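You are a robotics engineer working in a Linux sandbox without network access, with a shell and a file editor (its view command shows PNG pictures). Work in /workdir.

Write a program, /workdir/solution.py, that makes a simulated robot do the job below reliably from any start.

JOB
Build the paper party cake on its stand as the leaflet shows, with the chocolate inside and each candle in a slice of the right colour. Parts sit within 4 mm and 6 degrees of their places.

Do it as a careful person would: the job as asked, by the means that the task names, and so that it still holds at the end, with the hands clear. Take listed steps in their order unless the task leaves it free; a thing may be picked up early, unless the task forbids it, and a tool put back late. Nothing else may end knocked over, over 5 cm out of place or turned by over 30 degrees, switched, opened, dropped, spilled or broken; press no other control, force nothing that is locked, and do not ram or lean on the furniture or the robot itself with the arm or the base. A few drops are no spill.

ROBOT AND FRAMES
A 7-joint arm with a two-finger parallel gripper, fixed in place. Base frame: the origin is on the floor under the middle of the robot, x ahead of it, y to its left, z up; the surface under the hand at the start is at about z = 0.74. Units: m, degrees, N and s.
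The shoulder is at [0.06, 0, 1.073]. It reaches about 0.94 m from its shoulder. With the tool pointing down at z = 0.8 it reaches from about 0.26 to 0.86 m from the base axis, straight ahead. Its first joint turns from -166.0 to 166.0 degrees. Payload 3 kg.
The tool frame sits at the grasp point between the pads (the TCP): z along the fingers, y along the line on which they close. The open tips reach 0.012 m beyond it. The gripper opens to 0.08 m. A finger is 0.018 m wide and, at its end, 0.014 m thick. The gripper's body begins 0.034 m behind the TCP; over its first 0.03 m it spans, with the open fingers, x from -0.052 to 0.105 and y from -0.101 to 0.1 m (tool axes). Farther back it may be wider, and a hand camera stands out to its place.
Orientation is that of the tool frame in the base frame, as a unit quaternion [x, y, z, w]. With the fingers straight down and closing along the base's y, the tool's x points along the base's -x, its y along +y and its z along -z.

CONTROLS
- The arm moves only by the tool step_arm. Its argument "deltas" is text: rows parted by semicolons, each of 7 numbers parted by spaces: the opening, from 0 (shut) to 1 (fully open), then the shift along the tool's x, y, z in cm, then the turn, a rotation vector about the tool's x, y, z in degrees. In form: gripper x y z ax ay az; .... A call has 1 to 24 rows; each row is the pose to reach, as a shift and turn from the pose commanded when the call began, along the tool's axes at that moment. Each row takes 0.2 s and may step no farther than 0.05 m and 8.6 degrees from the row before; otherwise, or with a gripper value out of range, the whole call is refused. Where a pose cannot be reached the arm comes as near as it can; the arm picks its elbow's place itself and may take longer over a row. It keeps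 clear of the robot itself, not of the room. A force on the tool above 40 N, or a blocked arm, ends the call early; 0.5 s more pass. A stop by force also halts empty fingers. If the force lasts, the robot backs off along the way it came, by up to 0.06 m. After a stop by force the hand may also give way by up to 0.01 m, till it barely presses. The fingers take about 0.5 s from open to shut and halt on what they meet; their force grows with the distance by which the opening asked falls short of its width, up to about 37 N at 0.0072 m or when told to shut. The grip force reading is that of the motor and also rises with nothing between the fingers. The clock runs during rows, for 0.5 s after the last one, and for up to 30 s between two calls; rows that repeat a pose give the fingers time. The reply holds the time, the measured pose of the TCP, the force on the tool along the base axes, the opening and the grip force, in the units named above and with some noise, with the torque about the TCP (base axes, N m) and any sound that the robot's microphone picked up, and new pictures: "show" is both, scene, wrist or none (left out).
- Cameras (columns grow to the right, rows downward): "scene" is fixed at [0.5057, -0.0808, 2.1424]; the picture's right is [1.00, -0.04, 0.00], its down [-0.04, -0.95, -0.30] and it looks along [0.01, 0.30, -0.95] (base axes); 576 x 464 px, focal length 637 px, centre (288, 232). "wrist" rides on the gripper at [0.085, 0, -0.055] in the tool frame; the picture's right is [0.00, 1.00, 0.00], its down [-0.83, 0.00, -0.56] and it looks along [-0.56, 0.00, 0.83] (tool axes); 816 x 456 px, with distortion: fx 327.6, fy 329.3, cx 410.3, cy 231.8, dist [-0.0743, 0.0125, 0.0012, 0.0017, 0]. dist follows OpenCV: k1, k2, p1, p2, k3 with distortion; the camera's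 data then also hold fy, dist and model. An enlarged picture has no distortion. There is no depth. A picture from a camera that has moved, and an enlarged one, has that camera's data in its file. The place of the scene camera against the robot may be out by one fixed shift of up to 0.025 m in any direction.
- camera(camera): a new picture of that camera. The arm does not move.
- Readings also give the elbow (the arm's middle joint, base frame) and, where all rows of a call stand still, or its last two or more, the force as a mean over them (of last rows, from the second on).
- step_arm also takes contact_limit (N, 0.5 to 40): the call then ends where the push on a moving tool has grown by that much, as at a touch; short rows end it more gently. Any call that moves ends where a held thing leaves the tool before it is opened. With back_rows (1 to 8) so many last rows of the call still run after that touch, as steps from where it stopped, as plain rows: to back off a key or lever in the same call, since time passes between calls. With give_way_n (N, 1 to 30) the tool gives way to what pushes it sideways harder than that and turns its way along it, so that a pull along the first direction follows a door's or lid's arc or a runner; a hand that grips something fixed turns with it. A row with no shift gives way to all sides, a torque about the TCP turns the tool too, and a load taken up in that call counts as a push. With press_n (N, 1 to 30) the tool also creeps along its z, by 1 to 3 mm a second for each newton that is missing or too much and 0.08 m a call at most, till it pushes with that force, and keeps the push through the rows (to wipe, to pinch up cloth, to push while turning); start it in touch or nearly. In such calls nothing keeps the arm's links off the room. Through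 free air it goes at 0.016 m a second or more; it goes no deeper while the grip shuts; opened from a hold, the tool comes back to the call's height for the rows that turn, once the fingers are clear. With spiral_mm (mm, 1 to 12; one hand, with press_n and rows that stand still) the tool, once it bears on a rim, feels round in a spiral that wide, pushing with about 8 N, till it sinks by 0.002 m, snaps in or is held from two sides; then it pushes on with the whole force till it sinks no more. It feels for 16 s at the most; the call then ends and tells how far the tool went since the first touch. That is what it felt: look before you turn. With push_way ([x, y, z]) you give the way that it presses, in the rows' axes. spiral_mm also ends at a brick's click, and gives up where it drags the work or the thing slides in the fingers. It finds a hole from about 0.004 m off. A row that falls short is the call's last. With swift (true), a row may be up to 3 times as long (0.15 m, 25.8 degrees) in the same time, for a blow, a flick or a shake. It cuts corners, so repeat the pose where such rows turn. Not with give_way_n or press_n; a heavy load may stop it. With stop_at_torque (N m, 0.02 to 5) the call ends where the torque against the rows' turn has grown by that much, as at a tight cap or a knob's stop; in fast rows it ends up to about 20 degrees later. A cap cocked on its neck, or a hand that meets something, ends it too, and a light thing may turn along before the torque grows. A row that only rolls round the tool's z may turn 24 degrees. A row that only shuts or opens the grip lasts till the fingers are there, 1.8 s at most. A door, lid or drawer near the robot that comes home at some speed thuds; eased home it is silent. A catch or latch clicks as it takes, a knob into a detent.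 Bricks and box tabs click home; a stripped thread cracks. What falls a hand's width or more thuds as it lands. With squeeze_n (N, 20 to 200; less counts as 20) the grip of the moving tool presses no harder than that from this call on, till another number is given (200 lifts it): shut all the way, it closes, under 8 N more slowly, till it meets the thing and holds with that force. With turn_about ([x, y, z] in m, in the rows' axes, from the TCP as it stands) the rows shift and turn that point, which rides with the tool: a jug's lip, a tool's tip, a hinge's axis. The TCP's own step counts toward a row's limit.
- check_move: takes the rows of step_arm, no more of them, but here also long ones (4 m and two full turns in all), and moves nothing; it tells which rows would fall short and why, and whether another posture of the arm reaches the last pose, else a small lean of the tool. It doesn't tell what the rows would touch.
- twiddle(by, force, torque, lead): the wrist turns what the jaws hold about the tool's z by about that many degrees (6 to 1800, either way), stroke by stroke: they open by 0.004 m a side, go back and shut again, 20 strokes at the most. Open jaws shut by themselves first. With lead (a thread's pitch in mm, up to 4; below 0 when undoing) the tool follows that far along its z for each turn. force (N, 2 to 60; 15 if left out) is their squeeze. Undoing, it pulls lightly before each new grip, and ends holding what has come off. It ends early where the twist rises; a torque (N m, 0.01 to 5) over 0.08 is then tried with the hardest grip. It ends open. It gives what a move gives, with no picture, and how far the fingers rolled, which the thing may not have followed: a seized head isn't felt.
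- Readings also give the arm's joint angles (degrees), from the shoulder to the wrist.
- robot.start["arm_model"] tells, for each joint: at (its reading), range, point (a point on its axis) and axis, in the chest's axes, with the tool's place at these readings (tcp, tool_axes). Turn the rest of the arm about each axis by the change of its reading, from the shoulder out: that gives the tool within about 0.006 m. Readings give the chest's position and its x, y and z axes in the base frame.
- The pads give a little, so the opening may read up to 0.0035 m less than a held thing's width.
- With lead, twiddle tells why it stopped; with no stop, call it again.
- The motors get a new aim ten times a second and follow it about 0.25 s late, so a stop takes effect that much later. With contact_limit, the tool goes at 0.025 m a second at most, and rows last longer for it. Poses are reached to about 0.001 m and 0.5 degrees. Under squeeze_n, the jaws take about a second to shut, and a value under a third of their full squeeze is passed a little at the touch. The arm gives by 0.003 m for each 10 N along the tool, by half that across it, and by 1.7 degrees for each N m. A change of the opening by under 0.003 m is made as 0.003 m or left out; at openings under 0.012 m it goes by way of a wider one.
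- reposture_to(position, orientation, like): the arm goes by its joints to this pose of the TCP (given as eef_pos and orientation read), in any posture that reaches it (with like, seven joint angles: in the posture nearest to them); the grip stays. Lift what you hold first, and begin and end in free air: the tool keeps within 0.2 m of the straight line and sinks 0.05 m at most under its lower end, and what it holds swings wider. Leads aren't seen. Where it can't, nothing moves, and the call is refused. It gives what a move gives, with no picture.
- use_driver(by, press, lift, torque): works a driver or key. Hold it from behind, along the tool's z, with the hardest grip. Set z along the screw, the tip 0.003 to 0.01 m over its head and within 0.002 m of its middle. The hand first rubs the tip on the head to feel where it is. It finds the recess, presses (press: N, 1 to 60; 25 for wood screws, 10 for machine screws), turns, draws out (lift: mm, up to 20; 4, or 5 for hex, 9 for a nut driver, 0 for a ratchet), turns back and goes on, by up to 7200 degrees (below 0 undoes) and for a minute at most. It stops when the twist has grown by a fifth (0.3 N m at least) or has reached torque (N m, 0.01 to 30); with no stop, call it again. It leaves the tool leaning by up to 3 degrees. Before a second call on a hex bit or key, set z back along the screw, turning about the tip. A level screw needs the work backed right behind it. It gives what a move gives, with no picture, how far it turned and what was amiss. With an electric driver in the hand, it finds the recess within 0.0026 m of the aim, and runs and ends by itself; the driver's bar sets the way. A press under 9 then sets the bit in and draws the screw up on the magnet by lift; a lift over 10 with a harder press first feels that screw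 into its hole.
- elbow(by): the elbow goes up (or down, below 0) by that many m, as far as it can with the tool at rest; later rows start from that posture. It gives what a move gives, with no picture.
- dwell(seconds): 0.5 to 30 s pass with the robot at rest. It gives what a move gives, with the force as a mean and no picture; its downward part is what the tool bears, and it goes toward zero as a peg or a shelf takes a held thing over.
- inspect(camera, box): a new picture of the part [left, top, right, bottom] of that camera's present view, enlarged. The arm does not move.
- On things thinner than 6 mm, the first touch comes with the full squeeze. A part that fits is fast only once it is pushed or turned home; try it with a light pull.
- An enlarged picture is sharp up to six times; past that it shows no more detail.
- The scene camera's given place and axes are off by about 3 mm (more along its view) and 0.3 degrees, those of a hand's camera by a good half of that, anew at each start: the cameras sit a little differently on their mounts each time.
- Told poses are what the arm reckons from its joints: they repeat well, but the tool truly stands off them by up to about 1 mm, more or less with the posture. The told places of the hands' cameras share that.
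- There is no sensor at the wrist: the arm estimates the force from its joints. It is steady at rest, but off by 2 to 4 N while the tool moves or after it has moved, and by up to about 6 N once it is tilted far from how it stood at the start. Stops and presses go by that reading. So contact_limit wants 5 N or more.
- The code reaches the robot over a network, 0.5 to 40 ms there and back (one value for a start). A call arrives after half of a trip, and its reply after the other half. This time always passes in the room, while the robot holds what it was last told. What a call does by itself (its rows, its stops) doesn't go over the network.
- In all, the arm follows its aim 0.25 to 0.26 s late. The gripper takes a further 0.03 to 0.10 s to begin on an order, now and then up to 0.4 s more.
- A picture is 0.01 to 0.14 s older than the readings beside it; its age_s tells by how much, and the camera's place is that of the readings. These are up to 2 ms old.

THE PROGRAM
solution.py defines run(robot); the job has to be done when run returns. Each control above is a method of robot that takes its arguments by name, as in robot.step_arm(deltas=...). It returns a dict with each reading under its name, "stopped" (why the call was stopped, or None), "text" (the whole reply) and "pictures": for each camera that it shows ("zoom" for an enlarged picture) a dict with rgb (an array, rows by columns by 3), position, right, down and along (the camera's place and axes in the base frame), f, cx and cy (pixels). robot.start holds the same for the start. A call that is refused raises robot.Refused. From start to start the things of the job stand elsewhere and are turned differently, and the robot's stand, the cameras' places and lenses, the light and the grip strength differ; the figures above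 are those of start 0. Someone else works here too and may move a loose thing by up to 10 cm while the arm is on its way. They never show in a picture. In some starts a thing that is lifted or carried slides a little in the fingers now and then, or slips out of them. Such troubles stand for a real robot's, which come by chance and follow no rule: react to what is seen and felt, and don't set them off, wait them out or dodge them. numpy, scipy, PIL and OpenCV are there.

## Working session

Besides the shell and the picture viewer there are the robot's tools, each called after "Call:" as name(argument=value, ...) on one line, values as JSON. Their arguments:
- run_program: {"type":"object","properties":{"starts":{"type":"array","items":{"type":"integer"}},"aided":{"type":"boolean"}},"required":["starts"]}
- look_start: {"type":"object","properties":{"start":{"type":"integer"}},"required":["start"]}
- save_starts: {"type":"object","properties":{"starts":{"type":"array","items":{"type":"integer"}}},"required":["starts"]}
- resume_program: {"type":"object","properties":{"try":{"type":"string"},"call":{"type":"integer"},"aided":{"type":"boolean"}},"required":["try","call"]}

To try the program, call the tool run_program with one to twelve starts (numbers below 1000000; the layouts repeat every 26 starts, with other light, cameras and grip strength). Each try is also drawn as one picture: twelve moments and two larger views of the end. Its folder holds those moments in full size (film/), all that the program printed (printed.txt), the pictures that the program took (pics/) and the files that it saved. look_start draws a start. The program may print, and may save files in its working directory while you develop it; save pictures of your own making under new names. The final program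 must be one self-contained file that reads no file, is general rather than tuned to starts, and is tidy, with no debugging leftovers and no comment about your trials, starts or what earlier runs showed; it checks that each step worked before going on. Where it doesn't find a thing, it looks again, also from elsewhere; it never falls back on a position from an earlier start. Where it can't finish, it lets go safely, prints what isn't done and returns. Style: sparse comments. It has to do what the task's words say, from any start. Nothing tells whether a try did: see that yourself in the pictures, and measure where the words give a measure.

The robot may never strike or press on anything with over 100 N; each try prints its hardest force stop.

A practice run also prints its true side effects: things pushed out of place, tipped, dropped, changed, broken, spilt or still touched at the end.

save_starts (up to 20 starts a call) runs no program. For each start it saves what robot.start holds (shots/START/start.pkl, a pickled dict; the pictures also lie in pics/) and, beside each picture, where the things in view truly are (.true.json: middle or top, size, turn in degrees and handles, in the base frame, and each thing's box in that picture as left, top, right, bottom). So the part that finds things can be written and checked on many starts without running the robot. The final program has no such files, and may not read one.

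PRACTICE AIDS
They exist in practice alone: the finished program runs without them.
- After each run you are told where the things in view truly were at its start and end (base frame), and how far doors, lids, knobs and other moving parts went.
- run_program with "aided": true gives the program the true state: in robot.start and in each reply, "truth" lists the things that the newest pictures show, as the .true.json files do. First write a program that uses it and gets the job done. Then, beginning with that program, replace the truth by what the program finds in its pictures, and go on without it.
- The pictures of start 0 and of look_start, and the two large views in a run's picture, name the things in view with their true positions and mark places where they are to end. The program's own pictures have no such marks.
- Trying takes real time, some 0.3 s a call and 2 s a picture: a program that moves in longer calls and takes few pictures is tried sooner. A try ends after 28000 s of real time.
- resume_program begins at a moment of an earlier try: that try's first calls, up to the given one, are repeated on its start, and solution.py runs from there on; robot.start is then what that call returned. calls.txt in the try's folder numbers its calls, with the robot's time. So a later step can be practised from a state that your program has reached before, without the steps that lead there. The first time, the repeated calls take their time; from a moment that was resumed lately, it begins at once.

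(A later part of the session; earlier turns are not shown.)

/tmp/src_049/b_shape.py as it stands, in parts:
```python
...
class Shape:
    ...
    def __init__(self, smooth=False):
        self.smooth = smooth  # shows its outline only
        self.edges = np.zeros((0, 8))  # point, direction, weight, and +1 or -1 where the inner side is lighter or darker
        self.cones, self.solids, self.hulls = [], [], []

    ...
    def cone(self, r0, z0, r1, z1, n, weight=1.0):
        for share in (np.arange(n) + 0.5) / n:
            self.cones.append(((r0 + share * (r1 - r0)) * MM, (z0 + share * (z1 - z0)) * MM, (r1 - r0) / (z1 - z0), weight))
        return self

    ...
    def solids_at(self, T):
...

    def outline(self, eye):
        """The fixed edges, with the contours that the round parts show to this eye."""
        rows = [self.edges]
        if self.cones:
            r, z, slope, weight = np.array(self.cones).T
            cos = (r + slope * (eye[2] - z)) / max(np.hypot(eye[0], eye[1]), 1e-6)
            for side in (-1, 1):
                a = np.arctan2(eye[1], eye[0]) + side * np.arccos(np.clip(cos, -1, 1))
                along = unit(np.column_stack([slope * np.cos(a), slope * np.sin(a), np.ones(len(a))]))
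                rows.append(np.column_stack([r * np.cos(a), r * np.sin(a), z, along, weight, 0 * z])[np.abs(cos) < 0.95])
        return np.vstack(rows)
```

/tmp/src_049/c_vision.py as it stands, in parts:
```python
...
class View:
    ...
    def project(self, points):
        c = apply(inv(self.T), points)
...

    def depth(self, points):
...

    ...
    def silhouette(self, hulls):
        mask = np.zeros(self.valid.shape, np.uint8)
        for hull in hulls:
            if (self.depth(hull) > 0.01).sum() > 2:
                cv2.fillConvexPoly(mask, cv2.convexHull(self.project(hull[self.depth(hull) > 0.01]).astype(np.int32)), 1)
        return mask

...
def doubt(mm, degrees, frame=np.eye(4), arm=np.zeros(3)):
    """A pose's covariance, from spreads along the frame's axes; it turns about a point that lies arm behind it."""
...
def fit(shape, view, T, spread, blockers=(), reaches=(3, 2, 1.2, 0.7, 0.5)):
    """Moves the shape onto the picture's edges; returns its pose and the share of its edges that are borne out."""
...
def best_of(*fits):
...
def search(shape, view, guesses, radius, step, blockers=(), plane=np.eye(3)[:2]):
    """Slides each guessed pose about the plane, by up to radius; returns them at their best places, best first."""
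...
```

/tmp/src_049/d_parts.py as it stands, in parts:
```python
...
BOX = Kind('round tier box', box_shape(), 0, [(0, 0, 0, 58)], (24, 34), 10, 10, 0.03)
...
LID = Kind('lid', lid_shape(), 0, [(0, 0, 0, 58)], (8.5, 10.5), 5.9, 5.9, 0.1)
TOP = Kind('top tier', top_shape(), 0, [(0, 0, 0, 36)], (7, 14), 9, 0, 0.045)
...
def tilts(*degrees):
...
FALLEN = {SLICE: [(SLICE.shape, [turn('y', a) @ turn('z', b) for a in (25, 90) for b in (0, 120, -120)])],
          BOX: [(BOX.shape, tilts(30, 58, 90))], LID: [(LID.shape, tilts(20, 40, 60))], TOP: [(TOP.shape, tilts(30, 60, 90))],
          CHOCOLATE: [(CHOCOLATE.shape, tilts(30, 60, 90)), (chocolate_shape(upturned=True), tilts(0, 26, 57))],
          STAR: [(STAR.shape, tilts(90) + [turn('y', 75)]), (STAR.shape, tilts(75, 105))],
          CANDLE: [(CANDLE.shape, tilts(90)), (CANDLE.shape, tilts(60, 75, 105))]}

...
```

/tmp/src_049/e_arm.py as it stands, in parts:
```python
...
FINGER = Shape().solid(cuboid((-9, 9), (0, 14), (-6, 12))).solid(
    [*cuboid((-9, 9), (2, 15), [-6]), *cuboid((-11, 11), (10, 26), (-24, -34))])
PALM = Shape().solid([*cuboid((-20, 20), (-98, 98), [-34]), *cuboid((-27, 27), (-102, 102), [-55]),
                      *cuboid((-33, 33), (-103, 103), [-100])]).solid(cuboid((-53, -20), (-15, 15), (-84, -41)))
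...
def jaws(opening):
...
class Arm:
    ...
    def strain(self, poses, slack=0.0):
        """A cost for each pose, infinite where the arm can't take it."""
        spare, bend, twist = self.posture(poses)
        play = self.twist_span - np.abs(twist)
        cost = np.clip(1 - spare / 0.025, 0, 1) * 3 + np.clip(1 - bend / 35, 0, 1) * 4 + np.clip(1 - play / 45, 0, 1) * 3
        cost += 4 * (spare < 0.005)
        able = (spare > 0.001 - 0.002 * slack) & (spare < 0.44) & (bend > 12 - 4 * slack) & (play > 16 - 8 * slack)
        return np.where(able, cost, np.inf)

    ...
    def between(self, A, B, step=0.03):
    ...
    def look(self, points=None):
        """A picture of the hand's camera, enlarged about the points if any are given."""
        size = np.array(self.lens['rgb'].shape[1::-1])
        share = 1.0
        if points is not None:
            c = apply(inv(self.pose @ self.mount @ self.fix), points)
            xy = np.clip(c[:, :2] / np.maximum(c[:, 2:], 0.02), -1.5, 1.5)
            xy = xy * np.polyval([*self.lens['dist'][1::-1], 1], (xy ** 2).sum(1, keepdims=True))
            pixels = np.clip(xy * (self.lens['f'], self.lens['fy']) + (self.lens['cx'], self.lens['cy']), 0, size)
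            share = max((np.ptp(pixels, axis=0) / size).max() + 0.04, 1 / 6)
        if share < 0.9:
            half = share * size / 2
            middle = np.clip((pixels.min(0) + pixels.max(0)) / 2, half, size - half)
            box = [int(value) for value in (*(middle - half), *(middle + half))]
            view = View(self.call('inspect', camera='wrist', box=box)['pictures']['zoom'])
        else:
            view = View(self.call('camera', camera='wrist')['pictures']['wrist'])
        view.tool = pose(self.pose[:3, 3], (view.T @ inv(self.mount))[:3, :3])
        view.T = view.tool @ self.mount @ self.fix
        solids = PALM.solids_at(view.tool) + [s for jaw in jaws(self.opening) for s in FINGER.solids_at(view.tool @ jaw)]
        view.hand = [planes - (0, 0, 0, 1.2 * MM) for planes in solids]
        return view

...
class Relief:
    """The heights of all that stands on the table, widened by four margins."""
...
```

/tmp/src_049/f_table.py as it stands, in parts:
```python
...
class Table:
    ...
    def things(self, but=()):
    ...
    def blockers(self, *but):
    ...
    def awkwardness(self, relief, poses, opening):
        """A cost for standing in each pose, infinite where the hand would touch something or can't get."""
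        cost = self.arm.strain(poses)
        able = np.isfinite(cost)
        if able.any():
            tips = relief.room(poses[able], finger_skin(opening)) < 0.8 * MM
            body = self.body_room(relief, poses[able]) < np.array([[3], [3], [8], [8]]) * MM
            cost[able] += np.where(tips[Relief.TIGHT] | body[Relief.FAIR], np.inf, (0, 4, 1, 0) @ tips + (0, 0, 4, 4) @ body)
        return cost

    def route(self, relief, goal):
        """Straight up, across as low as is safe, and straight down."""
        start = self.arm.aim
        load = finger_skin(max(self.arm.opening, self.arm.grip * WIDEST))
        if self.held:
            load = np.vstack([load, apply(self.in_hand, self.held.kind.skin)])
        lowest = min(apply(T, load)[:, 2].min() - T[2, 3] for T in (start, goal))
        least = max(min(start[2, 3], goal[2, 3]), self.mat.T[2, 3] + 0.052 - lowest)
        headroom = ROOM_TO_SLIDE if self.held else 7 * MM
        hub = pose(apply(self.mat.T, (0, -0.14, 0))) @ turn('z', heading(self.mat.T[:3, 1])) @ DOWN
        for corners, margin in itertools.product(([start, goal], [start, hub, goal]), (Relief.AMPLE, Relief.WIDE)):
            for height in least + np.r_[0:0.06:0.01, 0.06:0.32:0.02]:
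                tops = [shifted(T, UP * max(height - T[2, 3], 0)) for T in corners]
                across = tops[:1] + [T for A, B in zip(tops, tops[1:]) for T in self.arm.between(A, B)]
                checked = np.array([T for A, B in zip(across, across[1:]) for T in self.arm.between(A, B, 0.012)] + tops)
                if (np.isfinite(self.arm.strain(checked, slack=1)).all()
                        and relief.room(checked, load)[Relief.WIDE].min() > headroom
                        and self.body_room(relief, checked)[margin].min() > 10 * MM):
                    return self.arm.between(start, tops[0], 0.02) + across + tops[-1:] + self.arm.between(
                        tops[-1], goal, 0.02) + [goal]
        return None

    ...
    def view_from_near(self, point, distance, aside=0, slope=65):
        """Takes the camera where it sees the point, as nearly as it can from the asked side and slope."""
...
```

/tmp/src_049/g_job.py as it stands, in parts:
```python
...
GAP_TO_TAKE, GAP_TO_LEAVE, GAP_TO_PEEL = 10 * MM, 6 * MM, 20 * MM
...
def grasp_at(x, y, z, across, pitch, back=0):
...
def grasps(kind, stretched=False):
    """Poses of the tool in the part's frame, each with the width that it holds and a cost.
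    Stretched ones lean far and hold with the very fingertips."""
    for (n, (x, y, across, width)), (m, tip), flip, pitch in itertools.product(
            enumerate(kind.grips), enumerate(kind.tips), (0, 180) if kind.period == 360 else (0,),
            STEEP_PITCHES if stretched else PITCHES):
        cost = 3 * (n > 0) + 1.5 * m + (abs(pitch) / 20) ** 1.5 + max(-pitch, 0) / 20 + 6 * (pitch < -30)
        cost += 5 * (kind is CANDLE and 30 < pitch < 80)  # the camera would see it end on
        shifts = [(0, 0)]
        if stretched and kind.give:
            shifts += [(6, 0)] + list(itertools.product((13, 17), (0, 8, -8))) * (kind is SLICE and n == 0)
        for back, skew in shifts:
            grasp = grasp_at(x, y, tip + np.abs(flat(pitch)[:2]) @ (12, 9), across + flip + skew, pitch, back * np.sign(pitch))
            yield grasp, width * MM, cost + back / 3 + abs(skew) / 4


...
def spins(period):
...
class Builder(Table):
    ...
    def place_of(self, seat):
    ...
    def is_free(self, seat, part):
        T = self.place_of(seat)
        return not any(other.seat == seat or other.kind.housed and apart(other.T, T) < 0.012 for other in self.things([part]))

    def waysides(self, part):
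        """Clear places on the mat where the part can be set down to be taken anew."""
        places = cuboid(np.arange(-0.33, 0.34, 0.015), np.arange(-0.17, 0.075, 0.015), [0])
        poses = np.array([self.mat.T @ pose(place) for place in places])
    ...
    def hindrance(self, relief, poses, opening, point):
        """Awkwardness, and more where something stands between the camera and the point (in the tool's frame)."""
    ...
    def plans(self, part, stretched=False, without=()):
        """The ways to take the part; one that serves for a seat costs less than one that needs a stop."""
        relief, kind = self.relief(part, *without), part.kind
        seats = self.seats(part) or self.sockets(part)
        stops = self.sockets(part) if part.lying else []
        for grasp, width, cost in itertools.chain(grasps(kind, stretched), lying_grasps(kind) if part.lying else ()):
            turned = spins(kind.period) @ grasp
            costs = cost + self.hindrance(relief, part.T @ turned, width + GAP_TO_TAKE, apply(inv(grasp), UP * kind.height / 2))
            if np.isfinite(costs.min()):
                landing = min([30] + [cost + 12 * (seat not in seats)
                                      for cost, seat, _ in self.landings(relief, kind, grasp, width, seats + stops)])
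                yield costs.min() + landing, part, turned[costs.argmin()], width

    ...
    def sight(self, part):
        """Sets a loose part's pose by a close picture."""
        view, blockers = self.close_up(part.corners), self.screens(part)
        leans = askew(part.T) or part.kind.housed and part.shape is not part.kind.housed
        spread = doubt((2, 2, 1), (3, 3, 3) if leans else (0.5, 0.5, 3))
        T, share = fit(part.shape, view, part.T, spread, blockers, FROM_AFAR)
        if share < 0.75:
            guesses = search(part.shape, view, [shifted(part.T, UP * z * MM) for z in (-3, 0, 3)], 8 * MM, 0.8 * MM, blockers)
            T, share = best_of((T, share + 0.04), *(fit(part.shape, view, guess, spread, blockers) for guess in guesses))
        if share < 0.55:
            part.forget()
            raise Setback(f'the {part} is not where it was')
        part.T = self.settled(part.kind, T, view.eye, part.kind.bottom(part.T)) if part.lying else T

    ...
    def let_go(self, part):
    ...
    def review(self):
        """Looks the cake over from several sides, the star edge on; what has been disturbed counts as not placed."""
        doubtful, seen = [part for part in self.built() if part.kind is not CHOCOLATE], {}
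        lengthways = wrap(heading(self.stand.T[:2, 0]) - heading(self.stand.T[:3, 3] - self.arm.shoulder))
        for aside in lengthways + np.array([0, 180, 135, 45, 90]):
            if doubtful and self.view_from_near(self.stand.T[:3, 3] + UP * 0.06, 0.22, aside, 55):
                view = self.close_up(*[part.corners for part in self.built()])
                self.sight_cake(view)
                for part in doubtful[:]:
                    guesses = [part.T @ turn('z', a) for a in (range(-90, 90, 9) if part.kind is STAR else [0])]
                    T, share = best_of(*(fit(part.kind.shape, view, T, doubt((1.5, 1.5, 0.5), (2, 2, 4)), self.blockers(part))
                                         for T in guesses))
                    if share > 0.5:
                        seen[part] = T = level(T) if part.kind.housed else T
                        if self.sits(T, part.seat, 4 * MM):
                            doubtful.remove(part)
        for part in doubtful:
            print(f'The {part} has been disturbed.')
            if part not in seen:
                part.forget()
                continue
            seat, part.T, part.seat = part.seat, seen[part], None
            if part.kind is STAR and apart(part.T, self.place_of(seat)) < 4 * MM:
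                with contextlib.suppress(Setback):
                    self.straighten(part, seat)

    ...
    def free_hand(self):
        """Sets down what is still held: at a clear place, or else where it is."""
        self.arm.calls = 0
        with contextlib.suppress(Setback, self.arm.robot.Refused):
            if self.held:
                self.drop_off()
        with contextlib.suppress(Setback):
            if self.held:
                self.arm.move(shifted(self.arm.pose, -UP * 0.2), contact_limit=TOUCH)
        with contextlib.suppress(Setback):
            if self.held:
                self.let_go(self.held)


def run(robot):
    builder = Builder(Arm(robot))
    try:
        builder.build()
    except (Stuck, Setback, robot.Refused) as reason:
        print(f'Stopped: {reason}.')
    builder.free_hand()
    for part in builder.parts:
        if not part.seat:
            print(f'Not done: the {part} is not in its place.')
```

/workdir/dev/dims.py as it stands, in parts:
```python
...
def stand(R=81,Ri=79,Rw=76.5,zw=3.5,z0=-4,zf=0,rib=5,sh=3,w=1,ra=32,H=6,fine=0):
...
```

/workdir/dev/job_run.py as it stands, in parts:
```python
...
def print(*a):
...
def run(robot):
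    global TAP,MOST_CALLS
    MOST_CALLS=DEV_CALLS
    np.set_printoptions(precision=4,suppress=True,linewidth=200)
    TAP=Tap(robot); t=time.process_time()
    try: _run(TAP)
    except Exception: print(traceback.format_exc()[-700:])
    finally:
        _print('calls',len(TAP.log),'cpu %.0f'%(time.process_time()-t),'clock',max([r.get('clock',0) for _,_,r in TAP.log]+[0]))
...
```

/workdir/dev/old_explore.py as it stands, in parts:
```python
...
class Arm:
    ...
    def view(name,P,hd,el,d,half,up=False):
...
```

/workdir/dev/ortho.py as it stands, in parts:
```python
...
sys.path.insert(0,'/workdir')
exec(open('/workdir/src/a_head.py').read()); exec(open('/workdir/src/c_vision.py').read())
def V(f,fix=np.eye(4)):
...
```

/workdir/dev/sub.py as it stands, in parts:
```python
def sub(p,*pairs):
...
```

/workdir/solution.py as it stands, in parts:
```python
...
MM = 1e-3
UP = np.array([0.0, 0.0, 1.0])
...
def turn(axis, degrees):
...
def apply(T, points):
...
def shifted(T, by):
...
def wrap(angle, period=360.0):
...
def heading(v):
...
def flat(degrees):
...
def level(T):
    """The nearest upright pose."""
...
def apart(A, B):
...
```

```bash
cd /workdir; cat > /tmp/p.py <<'EOF'
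exec(open('/workdir/dev/sub.py').read())
sub('b_shape.py',
("  # point, direction, weight, and +1 or -1 where the inner side is lighter or darker","  # point, direction, weight, and +1 or -1 for a lighter or darker inner side"),
("""            self.cones.append(((r0 + share * (r1 - r0)) * MM, (z0 + share * (z1 - z0)) * MM, (r1 - r0) / (z1 - z0), weight))
""","""            r, z = r0 + share * (r1 - r0), z0 + share * (z1 - z0)
            self.cones.append((r * MM, z * MM, (r1 - r0) / (z1 - z0), weight))
"""),
("""                rows.append(np.column_stack([r * np.cos(a), r * np.sin(a), z, along, weight, 0 * z])[np.abs(cos) < 0.95])
""","""                contour = np.column_stack([r * np.cos(a), r * np.sin(a), z, along, weight, 0 * z])
                rows.append(contour[np.abs(cos) < 0.95])
"""))
sub('c_vision.py',
("""                cv2.fillConvexPoly(mask, cv2.convexHull(self.project(hull[self.depth(hull) > 0.01]).astype(np.int32)), 1)
""","""                pixels = self.project(hull[self.depth(hull) > 0.01])
                cv2.fillConvexPoly(mask, cv2.convexHull(pixels.astype(np.int32)), 1)
"""))
sub('d_parts.py',
("""          BOX: [(BOX.shape, tilts(30, 58, 90))], LID: [(LID.shape, tilts(20, 40, 60))], TOP: [(TOP.shape, tilts(30, 60, 90))],
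""","""          BOX: [(BOX.shape, tilts(30, 58, 90))],
          LID: [(LID.shape, tilts(20, 40, 60))],
          TOP: [(TOP.shape, tilts(30, 60, 90))],
"""))
sub('e_arm.py',
("""        cost = np.clip(1 - spare / 0.025, 0, 1) * 3 + np.clip(1 - bend / 35, 0, 1) * 4 + np.clip(1 - play / 45, 0, 1) * 3
        cost += 4 * (spare < 0.005)
""","""        cost = (3, 4, 3) @ np.clip([1 - spare / 0.025, 1 - bend / 35, 1 - play / 45], 0, 1) + 4 * (spare < 0.005)
"""),
("""        solids = PALM.solids_at(view.tool) + [s for jaw in jaws(self.opening) for s in FINGER.solids_at(view.tool @ jaw)]
        view.hand = [planes - (0, 0, 0, 1.2 * MM) for planes in solids]
""","""        fingers = [planes for jaw in jaws(self.opening) for planes in FINGER.solids_at(view.tool @ jaw)]
        view.hand = [planes - (0, 0, 0, 1.2 * MM) for planes in PALM.solids_at(view.tool) + fingers]
"""))
sub('f_table.py',
("""            cost[able] += np.where(tips[Relief.TIGHT] | body[Relief.FAIR], np.inf, (0, 4, 1, 0) @ tips + (0, 0, 4, 4) @ body)
""","""            closeness = (0, 4, 1, 0) @ tips + (0, 0, 4, 4) @ body
            cost[able] += np.where(tips[Relief.TIGHT] | body[Relief.FAIR], np.inf, closeness)
"""),
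("""                checked = np.array([T for A, B in zip(across, across[1:]) for T in self.arm.between(A, B, 0.012)] + tops)
""","""                fine = [T for A, B in zip(across, across[1:]) for T in self.arm.between(A, B, 0.012)]
                checked = np.array(fine + tops)
"""))
sub('g_job.py',
("""        for back, skew in shifts:
            grasp = grasp_at(x, y, tip + np.abs(flat(pitch)[:2]) @ (12, 9), across + flip + skew, pitch, back * np.sign(pitch))
""","""        z = tip + np.abs(flat(pitch)[:2]) @ (12, 9)
        for back, skew in shifts:
            grasp = grasp_at(x, y, z, across + flip + skew, pitch, back * np.sign(pitch))
"""),
("""        return not any(other.seat == seat or other.kind.housed and apart(other.T, T) < 0.012 for other in self.things([part]))
""","""        return not any(other.seat == seat or other.kind.housed and apart(other.T, T) < 0.012
                       for other in self.things([part]))
"""),
("""            turned = spins(kind.period) @ grasp
            costs = cost + self.hindrance(relief, part.T @ turned, width + GAP_TO_TAKE, apply(inv(grasp), UP * kind.height / 2))
""","""            turned, middle = spins(kind.period) @ grasp, apply(inv(grasp), UP * kind.height / 2)
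            costs = cost + self.hindrance(relief, part.T @ turned, width + GAP_TO_TAKE, middle)
"""),
("""            guesses = search(part.shape, view, [shifted(part.T, UP * z * MM) for z in (-3, 0, 3)], 8 * MM, 0.8 * MM, blockers)
            T, share = best_of((T, share + 0.04), *(fit(part.shape, view, guess, spread, blockers) for guess in guesses))
""","""            guesses = [shifted(part.T, UP * z * MM) for z in (-3, 0, 3)]
            guesses = search(part.shape, view, guesses, 8 * MM, 0.8 * MM, blockers)
            fits = [fit(part.shape, view, guess, spread, blockers) for guess in guesses]
            T, share = best_of((T, share + 0.04), *fits)
"""),
("""        T = self.place_of(seat)
        yaw = heading(level(inv(T) @ self.arm.pose @ self.in_hand)[:2, 0])
        return shifted(T @ turn('z', yaw - wrap(yaw, seat.period) if seat.period else yaw), UP * gap) @ inv(self.in_hand)
""","""        T = self.place_of(seat)
        yaw = heading(level(inv(T) @ self.arm.pose @ self.in_hand)[:2, 0])
        if seat.period:
            yaw -= wrap(yaw, seat.period)
        return shifted(T @ turn('z', yaw), UP * gap) @ inv(self.in_hand)
"""),
("""                    T, share = best_of(*(fit(part.kind.shape, view, T, doubt((1.5, 1.5, 0.5), (2, 2, 4)), self.blockers(part))
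                                         for T in guesses))
""","""                    spread, blockers = doubt((1.5, 1.5, 0.5), (2, 2, 4)), self.blockers(part)
                    T, share = best_of(*(fit(part.kind.shape, view, T, spread, blockers) for T in guesses))
"""),
("""        \"\"\"Sets down what is still held: at a clear place, or else where it is.\"\"\"
""","""        \"\"\"Sets down what is still held, at a clear place or else where it is, and draws the hand back.\"\"\"
"""),
("""            if self.held:
                self.let_go(self.held)

""","""            if self.held:
                self.let_go(self.held)
        with contextlib.suppress(Setback, self.arm.robot.Refused):
            if self.mat.T is not None:
                self.view_from_near(self.stand.T[:3, 3], 0.42)

"""),
("    except (Stuck, Setback, robot.Refused) as reason:","    except Exception as reason:  # whatever it was, the hand is still freed"))
EOF
python /tmp/p.py; awk 'length>120{print FILENAME":"FNR}' src/*.py; sed -i 's/^    try: _run(TAP)/    try: _run(TAP)/' dev/job_run.py; cat >> dev/job_run.py <<'EOF'
_build=Builder.build
def _b(s):
    try: _build(s)
    except (Stuck,Setback): raise
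    except Exception: print('CRASH '+traceback.format_exc()[-700:]); raise
Builder.build=_b
EOF
./build.sh dev/job_run.py; python -c "exec(open('solution.py').read())"
```

```text
1766 solution.py
```

Call:
run_program(starts=[139,140,141,142,143,144,145,146,147,148,149,150])

```text
start 139: the program ran to its end; ended at 574 s after 426 calls; force stops 0; side effects: none; picture: runs/050_start139/film.png
truly, at the start (base frame, m): cake slice box middle [0.479, 0.63, 0.764], turned 132.0 degrees; paper candle middle [0.622, 0.375, 0.782], turned -45.0 degrees; cake slice box middle [0.273, 0.381, 0.768], turned -126.0 degrees; paper candle middle [0.654, 0.343, 0.782], turned -45.0 degrees; cake slice box middle [0.168, 0.652, 0.768], turned 64.0 degrees; paper candle middle [0.615, 0.304, 0.782], turned -45.0 degrees; cake slice box middle [0.365, 0.307, 0.768], turned 31.0 degrees; paper candle middle [0.686, 0.311, 0.782], turned -45.0 degrees; cake slice box middle [0.189, 0.481, 0.768], turned 24.0 degrees; paper candle middle [0.583, 0.336, 0.782], turned -45.0 degrees; cake slice box middle [0.397, 0.684, 0.768], turned -21.0 degrees; paper candle middle [0.647, 0.272, 0.782], turned -45.0 degrees; round tier box middle [0.484, 0.238, 0.771], turned -126.0 degrees; foil-wrapped chocolate middle [0.742, 0.255, 0.758], turned -45.0 degrees; round tier lid middle [0.617, 0.192, 0.761], turned 76.0 degrees; small top tier middle [0.75, 0.192, 0.761], turned -133.0 degrees
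truly, at the end (base frame, m): cake slice box middle [0.468, 0.487, 0.804], turned -165.0 degrees; paper candle middle [0.535, 0.425, 0.842], turned -51.0 degrees; cake slice box middle [0.516, 0.474, 0.804], turned 135.0 degrees; paper candle middle [0.495, 0.386, 0.842], turned -26.0 degrees; cake slice box middle [0.531, 0.426, 0.804], turned 75.0 degrees; paper candle middle [0.467, 0.491, 0.842], turned 10.0 degrees; cake slice box middle [0.494, 0.39, 0.804], turned 15.0 degrees; paper candle middle [0.428, 0.452, 0.842], turned 5.0 degrees; cake slice box middle [0.446, 0.402, 0.804], turned -45.0 degrees; paper candle middle [0.443, 0.399, 0.842], turned -75.0 degrees; cake slice box middle [0.432, 0.451, 0.804], turned -104.0 degrees; paper candle middle [0.519, 0.477, 0.842], turned 76.0 degrees; round tier box middle [0.482, 0.438, 0.835], turned -60.0 degrees; round tier lid middle [0.482, 0.438, 0.863], turned 107.0 degrees; small top tier middle [0.481, 0.438, 0.878], turned 6.0 degrees; star topper middle [0.482, 0.438, 0.909], turned -44.0 degrees
calls 426 cpu 47 clock 573.5

start 140: the program ran to its end; ended at 577 s after 421 calls; force stops 0; side effects: none; picture: runs/050_start140/film.png
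truly, at the start (base frame, m): cake slice box middle [0.408, 0.231, 0.768], turned -51.0 degrees; paper candle middle [0.693, 0.233, 0.782], turned -45.0 degrees; cake slice box middle [0.333, 0.475, 0.768], turned -146.0 degrees; paper candle middle [0.725, 0.202, 0.782], turned -45.0 degrees; cake slice box middle [0.333, 0.596, 0.768], turned 136.0 degrees; paper candle middle [0.686, 0.163, 0.782], turned -45.0 degrees; cake slice box middle [0.448, 0.147, 0.768], turned -132.0 degrees; paper candle middle [0.757, 0.17, 0.782], turned -45.0 degrees; cake slice box middle [0.301, 0.308, 0.768], turned -87.0 degrees; paper candle middle [0.654, 0.194, 0.782], turned -45.0 degrees; cake slice box middle [0.423, 0.508, 0.768], turned -45.0 degrees; paper candle middle [0.718, 0.131, 0.782], turned -45.0 degrees; round tier box middle [0.742, 0.291, 0.767], turned 63.0 degrees; foil-wrapped chocolate middle [0.85, 0.116, 0.758], turned -145.0 degrees; round tier lid middle [0.635, 0.023, 0.761], turned 152.0 degrees; small top tier middle [0.77, -0.088, 0.752], turned -140.0 degrees
truly, at the end (base frame, m): cake slice box middle [0.516, 0.26, 0.804], turned -45.0 degrees; paper candle middle [0.605, 0.283, 0.842], turned -51.0 degrees; cake slice box middle [0.588, 0.334, 0.804], turned 135.0 degrees; paper candle middle [0.499, 0.311, 0.842], turned 15.0 degrees; cake slice box middle [0.601, 0.284, 0.804], turned 75.0 degrees; paper candle middle [0.538, 0.349, 0.842], turned 17.0 degrees; cake slice box middle [0.565, 0.248, 0.804], turned 15.0 degrees; paper candle middle [0.566, 0.244, 0.842], turned 15.0 degrees; cake slice box middle [0.539, 0.345, 0.804], turned -165.0 degrees; paper candle middle [0.514, 0.257, 0.842], turned -51.0 degrees; cake slice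 box middle [0.502, 0.31, 0.804], turned -104.0 degrees; paper candle middle [0.59, 0.336, 0.842], turned 93.0 degrees; round tier box middle [0.552, 0.297, 0.835], turned 111.0 degrees; round tier lid middle [0.552, 0.297, 0.863], turned -178.0 degrees; small top tier middle [0.552, 0.297, 0.878], turned -45.0 degrees; star topper middle [0.552, 0.297, 0.909], turned -45.0 degrees
calls 421 cpu 45 clock 577.3

start 141: the program ran to its end; ended at 630 s after 478 calls; force stops 0; side effects: none; picture: runs/050_start141/film.png
truly, at the start (base frame, m): cake slice box middle [0.45, 0.297, 0.768], turned -61.0 degrees; paper candle middle [0.764, 0.304, 0.782], turned -45.0 degrees; cake slice box middle [0.472, 0.559, 0.768], turned -148.0 degrees; paper candle middle [0.795, 0.272, 0.782], turned -45.0 degrees; cake slice box middle [0.368, 0.637, 0.768], turned 75.0 degrees; paper candle middle [0.757, 0.233, 0.782], turned -45.0 degrees; cake slice box middle [0.382, 0.372, 0.768], turned 51.0 degrees; paper candle middle [0.827, 0.24, 0.782], turned -45.0 degrees; cake slice box middle [0.351, 0.497, 0.768], turned 80.0 degrees; paper candle middle [0.725, 0.265, 0.782], turned -45.0 degrees; cake slice box middle [0.535, 0.637, 0.766], turned 46.0 degrees; paper candle middle [0.788, 0.202, 0.782], turned -45.0 degrees; round tier box middle [0.552, 0.217, 0.771], turned -141.0 degrees; foil-wrapped chocolate middle [0.884, 0.184, 0.758], turned -45.0 degrees; round tier lid middle [0.651, 0.074, 0.761], turned -20.0 degrees; small top tier middle [0.926, 0.147, 0.761], turned 37.0 degrees
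truly, at the end (base frame, m): cake slice box middle [0.61, 0.417, 0.804], turned -165.0 degrees; paper candle middle [0.585, 0.329, 0.842], turned -166.0 degrees; cake slice box middle [0.573, 0.381, 0.804], turned -105.0 degrees; paper candle middle [0.57, 0.382, 0.842], turned -40.0 degrees; cake slice box middle [0.672, 0.355, 0.804], turned 75.0 degrees; paper candle middle [0.609, 0.42, 0.842], turned 10.0 degrees; cake slice box middle [0.658, 0.404, 0.804], turned 135.0 degrees; paper candle middle [0.636, 0.314, 0.842], turned 34.0 degrees; cake slice box middle [0.587, 0.331, 0.804], turned -45.0 degrees; paper candle middle [0.675, 0.354, 0.842], turned -92.0 degrees; cake slice box middle [0.635, 0.318, 0.804], turned 15.0 degrees; paper candle middle [0.661, 0.406, 0.842], turned 75.0 degrees; round tier box middle [0.623, 0.368, 0.835], turned -122.0 degrees; round tier lid middle [0.622, 0.368, 0.863], turned 5.0 degrees; small top tier middle [0.622, 0.368, 0.878], turned -23.0 degrees; star topper middle [0.622, 0.368, 0.909], turned -45.0 degrees
[139] Trying again: the brown slice is not where it was.
calls 478 cpu 47 clock 629.7

start 142: the program ran to its end; ended at 602 s after 454 calls; force stops 0; side effects: none; picture: runs/050_start142/film.png
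truly, at the start (base frame, m): cake slice box middle [0.487, 0.515, 0.768], turned -45.0 degrees; paper candle middle [0.693, 0.304, 0.782], turned -45.0 degrees; cake slice box middle [0.3, 0.49, 0.768], turned 148.0 degrees; paper candle middle [0.725, 0.272, 0.782], turned -45.0 degrees; cake slice box middle [0.377, 0.72, 0.766], turned -12.0 degrees; paper candle middle [0.686, 0.233, 0.782], turned -45.0 degrees; cake slice box middle [0.427, 0.455, 0.768], turned -45.0 degrees; paper candle middle [0.757, 0.24, 0.782], turned -45.0 degrees; cake slice box middle [0.407, 0.265, 0.768], turned 20.0 degrees; paper candle middle [0.654, 0.265, 0.782], turned -45.0 degrees; cake slice box middle [0.423, 0.579, 0.768], turned -45.0 degrees; paper candle middle [0.718, 0.202, 0.782], turned -45.0 degrees; round tier box middle [0.762, 0.315, 0.771], turned -78.0 degrees; foil-wrapped chocolate middle [0.782, 0.201, 0.758], turned 51.0 degrees; round tier lid middle [0.725, 0.083, 0.761], turned -89.0 degrees; small top tier middle [0.684, 0.001, 0.761], turned 174.0 degrees
truly, at the end (base frame, m): cake slice box middle [0.539, 0.416, 0.804], turned -165.0 degrees; paper candle middle [0.514, 0.328, 0.842], turned -147.0 degrees; cake slice box middle [0.566, 0.318, 0.804], turned 15.0 degrees; paper candle middle [0.499, 0.383, 0.842], turned 13.0 degrees; cake slice box middle [0.516, 0.331, 0.804], turned -45.0 degrees; paper candle middle [0.605, 0.353, 0.842], turned -10.0 degrees; cake slice box middle [0.589, 0.404, 0.804], turned 135.0 degrees; paper candle middle [0.567, 0.315, 0.842], turned 19.0 degrees; cake slice box middle [0.601, 0.354, 0.804], turned 75.0 degrees; paper candle middle [0.539, 0.419, 0.842], turned 2.0 degrees; cake slice box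 middle [0.502, 0.381, 0.804], turned -105.0 degrees; paper candle middle [0.592, 0.407, 0.842], turned 80.0 degrees; round tier box middle [0.552, 0.368, 0.835], turned -58.0 degrees; round tier lid middle [0.553, 0.369, 0.863], turned 91.0 degrees; small top tier middle [0.552, 0.369, 0.878], turned -150.0 degrees; star topper middle [0.552, 0.369, 0.909], turned -45.0 degrees
calls 454 cpu 49 clock 602.4

start 143: the program ran to its end; ended at 681 s after 519 calls; force stops 0; side effects: none; picture: runs/050_start143/film.png
truly, at the start (base frame, m): cake slice box middle [0.487, 0.515, 0.768], turned -45.0 degrees; paper candle middle [0.693, 0.304, 0.782], turned -45.0 degrees; cake slice box middle [0.363, 0.519, 0.768], turned -45.0 degrees; paper candle middle [0.725, 0.272, 0.782], turned -45.0 degrees; cake slice box middle [0.344, 0.7, 0.768], turned -48.0 degrees; paper candle middle [0.686, 0.233, 0.782], turned -45.0 degrees; cake slice box middle [0.427, 0.455, 0.768], turned -45.0 degrees; paper candle middle [0.757, 0.24, 0.782], turned -45.0 degrees; cake slice box middle [0.334, 0.456, 0.768], turned 133.0 degrees; paper candle middle [0.654, 0.265, 0.782], turned -45.0 degrees; cake slice box middle [0.423, 0.579, 0.768], turned -45.0 degrees; paper candle middle [0.718, 0.202, 0.782], turned -45.0 degrees; round tier box middle [0.346, 0.337, 0.771], turned -32.0 degrees; foil-wrapped chocolate middle [0.775, 0.214, 0.758], turned 134.0 degrees; round tier lid middle [0.724, 0.054, 0.761], turned 136.0 degrees; small top tier middle [0.577, 0.076, 0.761], turned -145.0 degrees
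truly, at the end (base frame, m): cake slice box middle [0.516, 0.331, 0.804], turned -45.0 degrees; paper candle middle [0.606, 0.354, 0.842], turned 99.0 degrees; cake slice box middle [0.565, 0.318, 0.804], turned 15.0 degrees; paper candle middle [0.566, 0.314, 0.842], turned -24.0 degrees; cake slice box middle [0.539, 0.416, 0.804], turned -165.0 degrees; paper candle middle [0.539, 0.419, 0.842], turned 16.0 degrees; cake slice box middle [0.588, 0.404, 0.804], turned 135.0 degrees; paper candle middle [0.591, 0.407, 0.842], turned 76.0 degrees; cake slice box middle [0.602, 0.355, 0.804], turned 75.0 degrees; paper candle middle [0.513, 0.328, 0.842], turned -77.0 degrees; cake slice box middle [0.503, 0.381, 0.804], turned -105.0 degrees; paper candle middle [0.5, 0.382, 0.842], turned 15.0 degrees; round tier box middle [0.554, 0.366, 0.835], turned -45.0 degrees; round tier lid middle [0.554, 0.366, 0.863], turned 165.0 degrees; small top tier middle [0.554, 0.366, 0.878], turned -74.0 degrees; star topper middle [0.554, 0.366, 0.909], turned -45.0 degrees
[219] Trying again: the gold chocolate has to be taken another way.
[388] Trying again: the blue candle did not go home.
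[397] Trying again: the blue candle did not go home.
[406] Trying again: the blue candle did not go home.
calls 519 cpu 55 clock 681.1

start 144: the program ran to its end; ended at 666 s after 479 calls; force stops 0; side effects: none; picture: runs/050_start144/film.png
truly, at the start (base frame, m): cake slice box middle [0.487, 0.515, 0.768], turned -45.0 degrees; paper candle middle [0.693, 0.304, 0.782], turned -45.0 degrees; cake slice box middle [0.363, 0.519, 0.768], turned -45.0 degrees; paper candle middle [0.725, 0.272, 0.782], turned -45.0 degrees; cake slice box middle [0.287, 0.653, 0.768], turned -33.0 degrees; paper candle middle [0.686, 0.233, 0.782], turned -45.0 degrees; cake slice box middle [0.351, 0.317, 0.768], turned 41.0 degrees; paper candle middle [0.757, 0.24, 0.782], turned -45.0 degrees; cake slice box middle [0.27, 0.484, 0.768], turned -148.0 degrees; paper candle middle [0.654, 0.265, 0.782], turned -45.0 degrees; cake slice box middle [0.423, 0.579, 0.768], turned -45.0 degrees; paper candle middle [0.718, 0.202, 0.782], turned -45.0 degrees; round tier box middle [0.491, 0.17, 0.771], turned 177.0 degrees; foil-wrapped chocolate middle [0.794, 0.211, 0.758], turned 122.0 degrees; round tier lid middle [0.677, 0.172, 0.761], turned -49.0 degrees; small top tier middle [0.826, 0.107, 0.761], turned -121.0 degrees
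truly, at the end (base frame, m): cake slice box middle [0.516, 0.332, 0.804], turned -45.0 degrees; paper candle middle [0.513, 0.329, 0.842], turned -147.0 degrees; cake slice box middle [0.503, 0.381, 0.804], turned -105.0 degrees; paper candle middle [0.499, 0.382, 0.842], turned 15.0 degrees; cake slice box middle [0.538, 0.417, 0.804], turned -165.0 degrees; paper candle middle [0.538, 0.421, 0.842], turned 17.0 degrees; cake slice box middle [0.588, 0.404, 0.804], turned 135.0 degrees; paper candle middle [0.565, 0.315, 0.842], turned -21.0 degrees; cake slice box middle [0.601, 0.355, 0.804], turned 75.0 degrees; paper candle middle [0.605, 0.354, 0.842], turned -14.0 degrees; cake slice box middle [0.565, 0.319, 0.804], turned 15.0 degrees; paper candle middle [0.591, 0.408, 0.842], turned 81.0 degrees; round tier box middle [0.552, 0.368, 0.835], turned -117.0 degrees; round tier lid middle [0.551, 0.368, 0.863], turned -170.0 degrees; small top tier middle [0.551, 0.368, 0.878], turned 34.0 degrees; star topper middle [0.551, 0.368, 0.909], turned -45.0 degrees
[220] Trying again: the gold chocolate has to be taken another way.
[223] Trying again: the gold chocolate has to be taken another way.
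[226] Trying again: the gold chocolate has to be taken another way.
calls 479 cpu 47 clock 666.2

start 145: the program ran to its end; ended at 640 s after 479 calls; force stops 0; side effects: none; picture: runs/050_start145/film.png
truly, at the start (base frame, m): cake slice box middle [0.431, 0.579, 0.768], turned -71.0 degrees; paper candle middle [0.728, 0.339, 0.782], turned -45.0 degrees; cake slice box middle [0.262, 0.465, 0.768], turned -42.0 degrees; paper candle middle [0.76, 0.308, 0.782], turned -45.0 degrees; cake slice box middle [0.299, 0.638, 0.768], turned 125.0 degrees; paper candle middle [0.721, 0.269, 0.782], turned -45.0 degrees; cake slice box middle [0.489, 0.232, 0.768], turned -111.0 degrees; paper candle middle [0.792, 0.276, 0.782], turned -45.0 degrees; cake slice box middle [0.356, 0.396, 0.768], turned -145.0 degrees; paper candle middle [0.689, 0.301, 0.782], turned -45.0 degrees; cake slice box middle [0.578, 0.609, 0.764], turned -42.0 degrees; paper candle middle [0.753, 0.237, 0.782], turned -45.0 degrees; round tier box middle [0.662, 0.212, 0.771], turned -9.0 degrees; foil-wrapped chocolate middle [0.81, 0.243, 0.758], turned -132.0 degrees; round tier lid middle [0.628, 0.099, 0.761], turned 148.0 degrees; small top tier middle [0.7, 0.047, 0.761], turned -166.0 degrees
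truly, at the end (base frame, m): cake slice box middle [0.574, 0.452, 0.804], turned -165.0 degrees; paper candle middle [0.639, 0.39, 0.842], turned -79.0 degrees; cake slice box middle [0.623, 0.439, 0.804], turned 135.0 degrees; paper candle middle [0.534, 0.418, 0.842], turned -21.0 degrees; cake slice box middle [0.635, 0.391, 0.804], turned 75.0 degrees; paper candle middle [0.573, 0.455, 0.842], turned 10.0 degrees; cake slice box middle [0.538, 0.417, 0.804], turned -105.0 degrees; paper candle middle [0.626, 0.442, 0.842], turned 80.0 degrees; cake slice box middle [0.551, 0.367, 0.804], turned -45.0 degrees; paper candle middle [0.548, 0.364, 0.842], turned -87.0 degrees; cake slice box middle [0.6, 0.354, 0.804], turned 15.0 degrees; paper candle middle [0.601, 0.35, 0.842], turned -27.0 degrees; round tier box middle [0.587, 0.404, 0.835], turned 7.0 degrees; round tier lid middle [0.586, 0.404, 0.863], turned 172.0 degrees; small top tier middle [0.586, 0.404, 0.878], turned -136.0 degrees; star topper middle [0.586, 0.404, 0.909], turned -45.0 degrees
[87] Trying again: the pink slice is not where it was.
[158] Trying again: the brown slice is not where it was.
[240] Trying again: something is in the way at the gold chocolate.
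calls 479 cpu 50 clock 640.5

start 146: the program ran to its end; ended at 596 s after 439 calls; force stops 0; side effects: none; picture: runs/050_start146/film.png
truly, at the start (base frame, m): cake slice box middle [0.515, 0.237, 0.768], turned 24.0 degrees; paper candle middle [0.764, 0.304, 0.782], turned -45.0 degrees; cake slice box middle [0.402, 0.526, 0.768], turned -111.0 degrees; paper candle middle [0.795, 0.272, 0.782], turned -45.0 degrees; cake slice box middle [0.442, 0.652, 0.768], turned -39.0 degrees; paper candle middle [0.757, 0.233, 0.782], turned -45.0 degrees; cake slice box middle [0.422, 0.294, 0.768], turned -145.0 degrees; paper candle middle [0.827, 0.24, 0.782], turned -45.0 degrees; cake slice box middle [0.334, 0.413, 0.768], turned -62.0 degrees; paper candle middle [0.725, 0.265, 0.782], turned -45.0 degrees; cake slice box middle [0.494, 0.579, 0.768], turned -45.0 degrees; paper candle middle [0.788, 0.202, 0.782], turned -45.0 degrees; round tier box middle [0.572, 0.151, 0.771], turned -146.0 degrees; foil-wrapped chocolate middle [0.884, 0.184, 0.758], turned -45.0 degrees; round tier lid middle [0.675, 0.089, 0.761], turned 155.0 degrees; small top tier middle [0.857, 0.064, 0.761], turned -22.0 degrees
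truly, at the end (base frame, m): cake slice box middle [0.671, 0.355, 0.804], turned 75.0 degrees; paper candle middle [0.674, 0.355, 0.842], turned -39.0 degrees; cake slice box middle [0.658, 0.403, 0.804], turned 135.0 degrees; paper candle middle [0.661, 0.406, 0.842], turned 82.0 degrees; cake slice box middle [0.585, 0.332, 0.804], turned -45.0 degrees; paper candle middle [0.607, 0.421, 0.842], turned -163.0 degrees; cake slice box middle [0.635, 0.318, 0.804], turned 15.0 degrees; paper candle middle [0.636, 0.315, 0.842], turned 34.0 degrees; cake slice box middle [0.609, 0.417, 0.804], turned -165.0 degrees; paper candle middle [0.583, 0.33, 0.842], turned -87.0 degrees; cake slice box middle [0.573, 0.381, 0.804], turned -105.0 degrees; paper candle middle [0.569, 0.382, 0.842], turned 15.0 degrees; round tier box middle [0.622, 0.369, 0.835], turned -116.0 degrees; round tier lid middle [0.623, 0.369, 0.863], turned 179.0 degrees; small top tier middle [0.623, 0.369, 0.878], turned -107.0 degrees; star topper middle [0.623, 0.369, 0.909], turned -45.0 degrees
calls 439 cpu 47 clock 596.1

start 147: the program ran to its end; ended at 598 s after 436 calls; force stops 0; side effects: none; picture: runs/050_start147/film.png
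truly, at the start (base frame, m): cake slice box middle [0.522, 0.48, 0.768], turned -45.0 degrees; paper candle middle [0.728, 0.269, 0.782], turned -45.0 degrees; cake slice box middle [0.371, 0.274, 0.768], turned 175.0 degrees; paper candle middle [0.76, 0.237, 0.782], turned -45.0 degrees; cake slice box middle [0.277, 0.445, 0.768], turned -177.0 degrees; paper candle middle [0.721, 0.198, 0.782], turned -45.0 degrees; cake slice box middle [0.494, 0.162, 0.768], turned 115.0 degrees; paper candle middle [0.792, 0.205, 0.782], turned -45.0 degrees; cake slice box middle [0.506, 0.623, 0.763], turned 49.0 degrees; paper candle middle [0.689, 0.23, 0.782], turned -45.0 degrees; cake slice box middle [0.459, 0.544, 0.768], turned -45.0 degrees; paper candle middle [0.753, 0.166, 0.782], turned -45.0 degrees; round tier box middle [0.617, 0.109, 0.771], turned 73.0 degrees; foil-wrapped chocolate middle [0.849, 0.148, 0.758], turned -45.0 degrees; round tier lid middle [0.692, -0.009, 0.761], turned 109.0 degrees; small top tier middle [0.722, 0.121, 0.761], turned 116.0 degrees
truly, at the end (base frame, m): cake slice box middle [0.574, 0.381, 0.804], turned -165.0 degrees; paper candle middle [0.639, 0.319, 0.842], turned -101.0 degrees; cake slice box middle [0.538, 0.346, 0.804], turned -105.0 degrees; paper candle middle [0.535, 0.347, 0.842], turned 14.0 degrees; cake slice box middle [0.551, 0.297, 0.804], turned -45.0 degrees; paper candle middle [0.573, 0.384, 0.842], turned -62.0 degrees; cake slice box middle [0.601, 0.283, 0.804], turned 15.0 degrees; paper candle middle [0.602, 0.279, 0.842], turned 175.0 degrees; cake slice box middle [0.635, 0.32, 0.804], turned 76.0 degrees; paper candle middle [0.548, 0.294, 0.842], turned -68.0 degrees; cake slice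 box middle [0.623, 0.369, 0.804], turned 135.0 degrees; paper candle middle [0.626, 0.371, 0.842], turned 73.0 degrees; round tier box middle [0.587, 0.33, 0.835], turned 92.0 degrees; round tier lid middle [0.587, 0.331, 0.863], turned 138.0 degrees; small top tier middle [0.587, 0.331, 0.878], turned 158.0 degrees; star topper middle [0.587, 0.331, 0.909], turned -45.0 degrees
[67] Trying again: the pink slice is not where it was.
calls 436 cpu 49 clock 597.6

start 148: the program ran to its end; ended at 575 s after 423 calls; force stops 0; side effects: none; picture: runs/050_start148/film.png
truly, at the start (base frame, m): cake slice box middle [0.452, 0.621, 0.768], turned -45.0 degrees; paper candle middle [0.658, 0.41, 0.782], turned -45.0 degrees; cake slice box middle [0.328, 0.625, 0.768], turned -45.0 degrees; paper candle middle [0.689, 0.378, 0.782], turned -45.0 degrees; cake slice box middle [0.195, 0.688, 0.768], turned 1.0 degrees; paper candle middle [0.651, 0.339, 0.782], turned -45.0 degrees; cake slice box middle [0.392, 0.561, 0.768], turned -45.0 degrees; paper candle middle [0.721, 0.346, 0.782], turned -45.0 degrees; cake slice box middle [0.223, 0.491, 0.768], turned 102.0 degrees; paper candle middle [0.619, 0.371, 0.782], turned -45.0 degrees; cake slice box middle [0.388, 0.685, 0.768], turned -45.0 degrees; paper candle middle [0.682, 0.308, 0.782], turned -45.0 degrees; round tier box middle [0.339, 0.385, 0.771], turned -18.0 degrees; foil-wrapped chocolate middle [0.83, 0.284, 0.758], turned -153.0 degrees; round tier lid middle [0.631, 0.122, 0.761], turned -105.0 degrees; small top tier middle [0.654, 0.251, 0.761], turned 84.0 degrees
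truly, at the end (base frame, m): cake slice box middle [0.502, 0.523, 0.804], turned -165.0 degrees; paper candle middle [0.567, 0.46, 0.842], turned 147.0 degrees; cake slice box middle [0.467, 0.487, 0.804], turned -106.0 degrees; paper candle middle [0.464, 0.489, 0.842], turned 5.0 degrees; cake slice box middle [0.481, 0.438, 0.804], turned -45.0 degrees; paper candle middle [0.501, 0.527, 0.842], turned 16.0 degrees; cake slice box middle [0.552, 0.511, 0.804], turned 135.0 degrees; paper candle middle [0.531, 0.422, 0.842], turned 3.0 degrees; cake slice box middle [0.564, 0.461, 0.804], turned 75.0 degrees; paper candle middle [0.478, 0.435, 0.842], turned -86.0 degrees; cake slice box middle [0.53, 0.425, 0.804], turned 15.0 degrees; paper candle middle [0.555, 0.513, 0.842], turned 67.0 degrees; round tier box middle [0.516, 0.474, 0.835], turned 19.0 degrees; round tier lid middle [0.516, 0.474, 0.863], turned -75.0 degrees; small top tier middle [0.516, 0.474, 0.878], turned -36.0 degrees; star topper middle [0.517, 0.474, 0.909], turned -45.0 degrees
[155] Trying again: the brown slice is not where it was.
calls 423 cpu 45 clock 575.0

start 149: the program ran to its end; ended at 611 s after 446 calls; force stops 0; side effects: none; picture: runs/050_start149/film.png
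truly, at the start (base frame, m): cake slice box middle [0.522, 0.621, 0.768], turned -45.0 degrees; paper candle middle [0.728, 0.41, 0.782], turned -45.0 degrees; cake slice box middle [0.48, 0.775, 0.764], turned -75.0 degrees; paper candle middle [0.76, 0.378, 0.782], turned -45.0 degrees; cake slice box middle [0.312, 0.677, 0.768], turned -114.0 degrees; paper candle middle [0.721, 0.339, 0.782], turned -45.0 degrees; cake slice box middle [0.462, 0.561, 0.768], turned -45.0 degrees; paper candle middle [0.792, 0.346, 0.782], turned -45.0 degrees; cake slice box middle [0.354, 0.574, 0.768], turned -148.0 degrees; paper candle middle [0.689, 0.371, 0.782], turned -45.0 degrees; cake slice box middle [0.384, 0.419, 0.768], turned 22.0 degrees; paper candle middle [0.753, 0.308, 0.782], turned -45.0 degrees; round tier box middle [0.6, 0.275, 0.771], turned 156.0 degrees; foil-wrapped chocolate middle [0.872, 0.288, 0.758], turned 115.0 degrees; round tier lid middle [0.666, 0.197, 0.761], turned 65.0 degrees; small top tier middle [0.893, 0.16, 0.752], turned 43.0 degrees
truly, at the end (base frame, m): cake slice box middle [0.574, 0.523, 0.804], turned -165.0 degrees; paper candle middle [0.64, 0.46, 0.842], turned 73.0 degrees; cake slice box middle [0.6, 0.425, 0.804], turned 15.0 degrees; paper candle middle [0.626, 0.512, 0.842], turned 172.0 degrees; cake slice box middle [0.551, 0.438, 0.804], turned -44.0 degrees; paper candle middle [0.573, 0.526, 0.842], turned 17.0 degrees; cake slice box middle [0.538, 0.487, 0.804], turned -105.0 degrees; paper candle middle [0.602, 0.421, 0.842], turned 34.0 degrees; cake slice box middle [0.636, 0.461, 0.804], turned 75.0 degrees; paper candle middle [0.549, 0.435, 0.842], turned -87.0 degrees; cake slice box middle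 [0.623, 0.51, 0.804], turned 135.0 degrees; paper candle middle [0.535, 0.487, 0.842], turned 5.0 degrees; round tier box middle [0.586, 0.474, 0.835], turned 167.0 degrees; round tier lid middle [0.586, 0.474, 0.863], turned 89.0 degrees; small top tier middle [0.586, 0.474, 0.878], turned 133.0 degrees; star topper middle [0.587, 0.474, 0.909], turned -45.0 degrees
calls 446 cpu 44 clock 610.8

start 150: the program ran to its end; ended at 552 s after 406 calls; force stops 0; side effects: none; picture: runs/050_start150/film.png
truly, at the start (base frame, m): cake slice box middle [0.452, 0.621, 0.768], turned -45.0 degrees; paper candle middle [0.658, 0.41, 0.782], turned -45.0 degrees; cake slice box middle [0.378, 0.351, 0.768], turned 50.0 degrees; paper candle middle [0.689, 0.378, 0.782], turned -45.0 degrees; cake slice box middle [0.303, 0.798, 0.768], turned -108.0 degrees; paper candle middle [0.651, 0.339, 0.782], turned -45.0 degrees; cake slice box middle [0.296, 0.452, 0.768], turned -114.0 degrees; paper candle middle [0.721, 0.346, 0.782], turned -45.0 degrees; cake slice box middle [0.266, 0.587, 0.768], turned 101.0 degrees; paper candle middle [0.619, 0.371, 0.782], turned -45.0 degrees; cake slice box middle [0.348, 0.656, 0.768], turned 28.0 degrees; paper candle middle [0.682, 0.308, 0.782], turned -45.0 degrees; round tier box middle [0.569, 0.252, 0.771], turned 9.0 degrees; foil-wrapped chocolate middle [0.825, 0.268, 0.758], turned 60.0 degrees; round tier lid middle [0.629, 0.148, 0.761], turned -127.0 degrees; small top tier middle [0.75, 0.166, 0.761], turned 82.0 degrees
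truly, at the end (base frame, m): cake slice box middle [0.504, 0.522, 0.804], turned -165.0 degrees; paper candle middle [0.569, 0.459, 0.842], turned -87.0 degrees; cake slice box middle [0.552, 0.51, 0.804], turned 135.0 degrees; paper candle middle [0.464, 0.487, 0.842], turned 5.0 degrees; cake slice box middle [0.48, 0.438, 0.804], turned -45.0 degrees; paper candle middle [0.503, 0.526, 0.842], turned 17.0 degrees; cake slice box middle [0.529, 0.425, 0.804], turned 15.0 degrees; paper candle middle [0.53, 0.421, 0.842], turned -27.0 degrees; cake slice box middle [0.565, 0.46, 0.804], turned 75.0 degrees; paper candle middle [0.477, 0.435, 0.842], turned -87.0 degrees; cake slice box middle [0.467, 0.487, 0.804], turned -105.0 degrees; paper candle middle [0.555, 0.513, 0.842], turned 68.0 degrees; round tier box middle [0.516, 0.474, 0.835], turned 31.0 degrees; round tier lid middle [0.516, 0.474, 0.863], turned -103.0 degrees; small top tier middle [0.516, 0.474, 0.878], turned -147.0 degrees; star topper middle [0.516, 0.474, 0.909], turned -45.0 degrees
calls 406 cpu 43 clock 552.0
```

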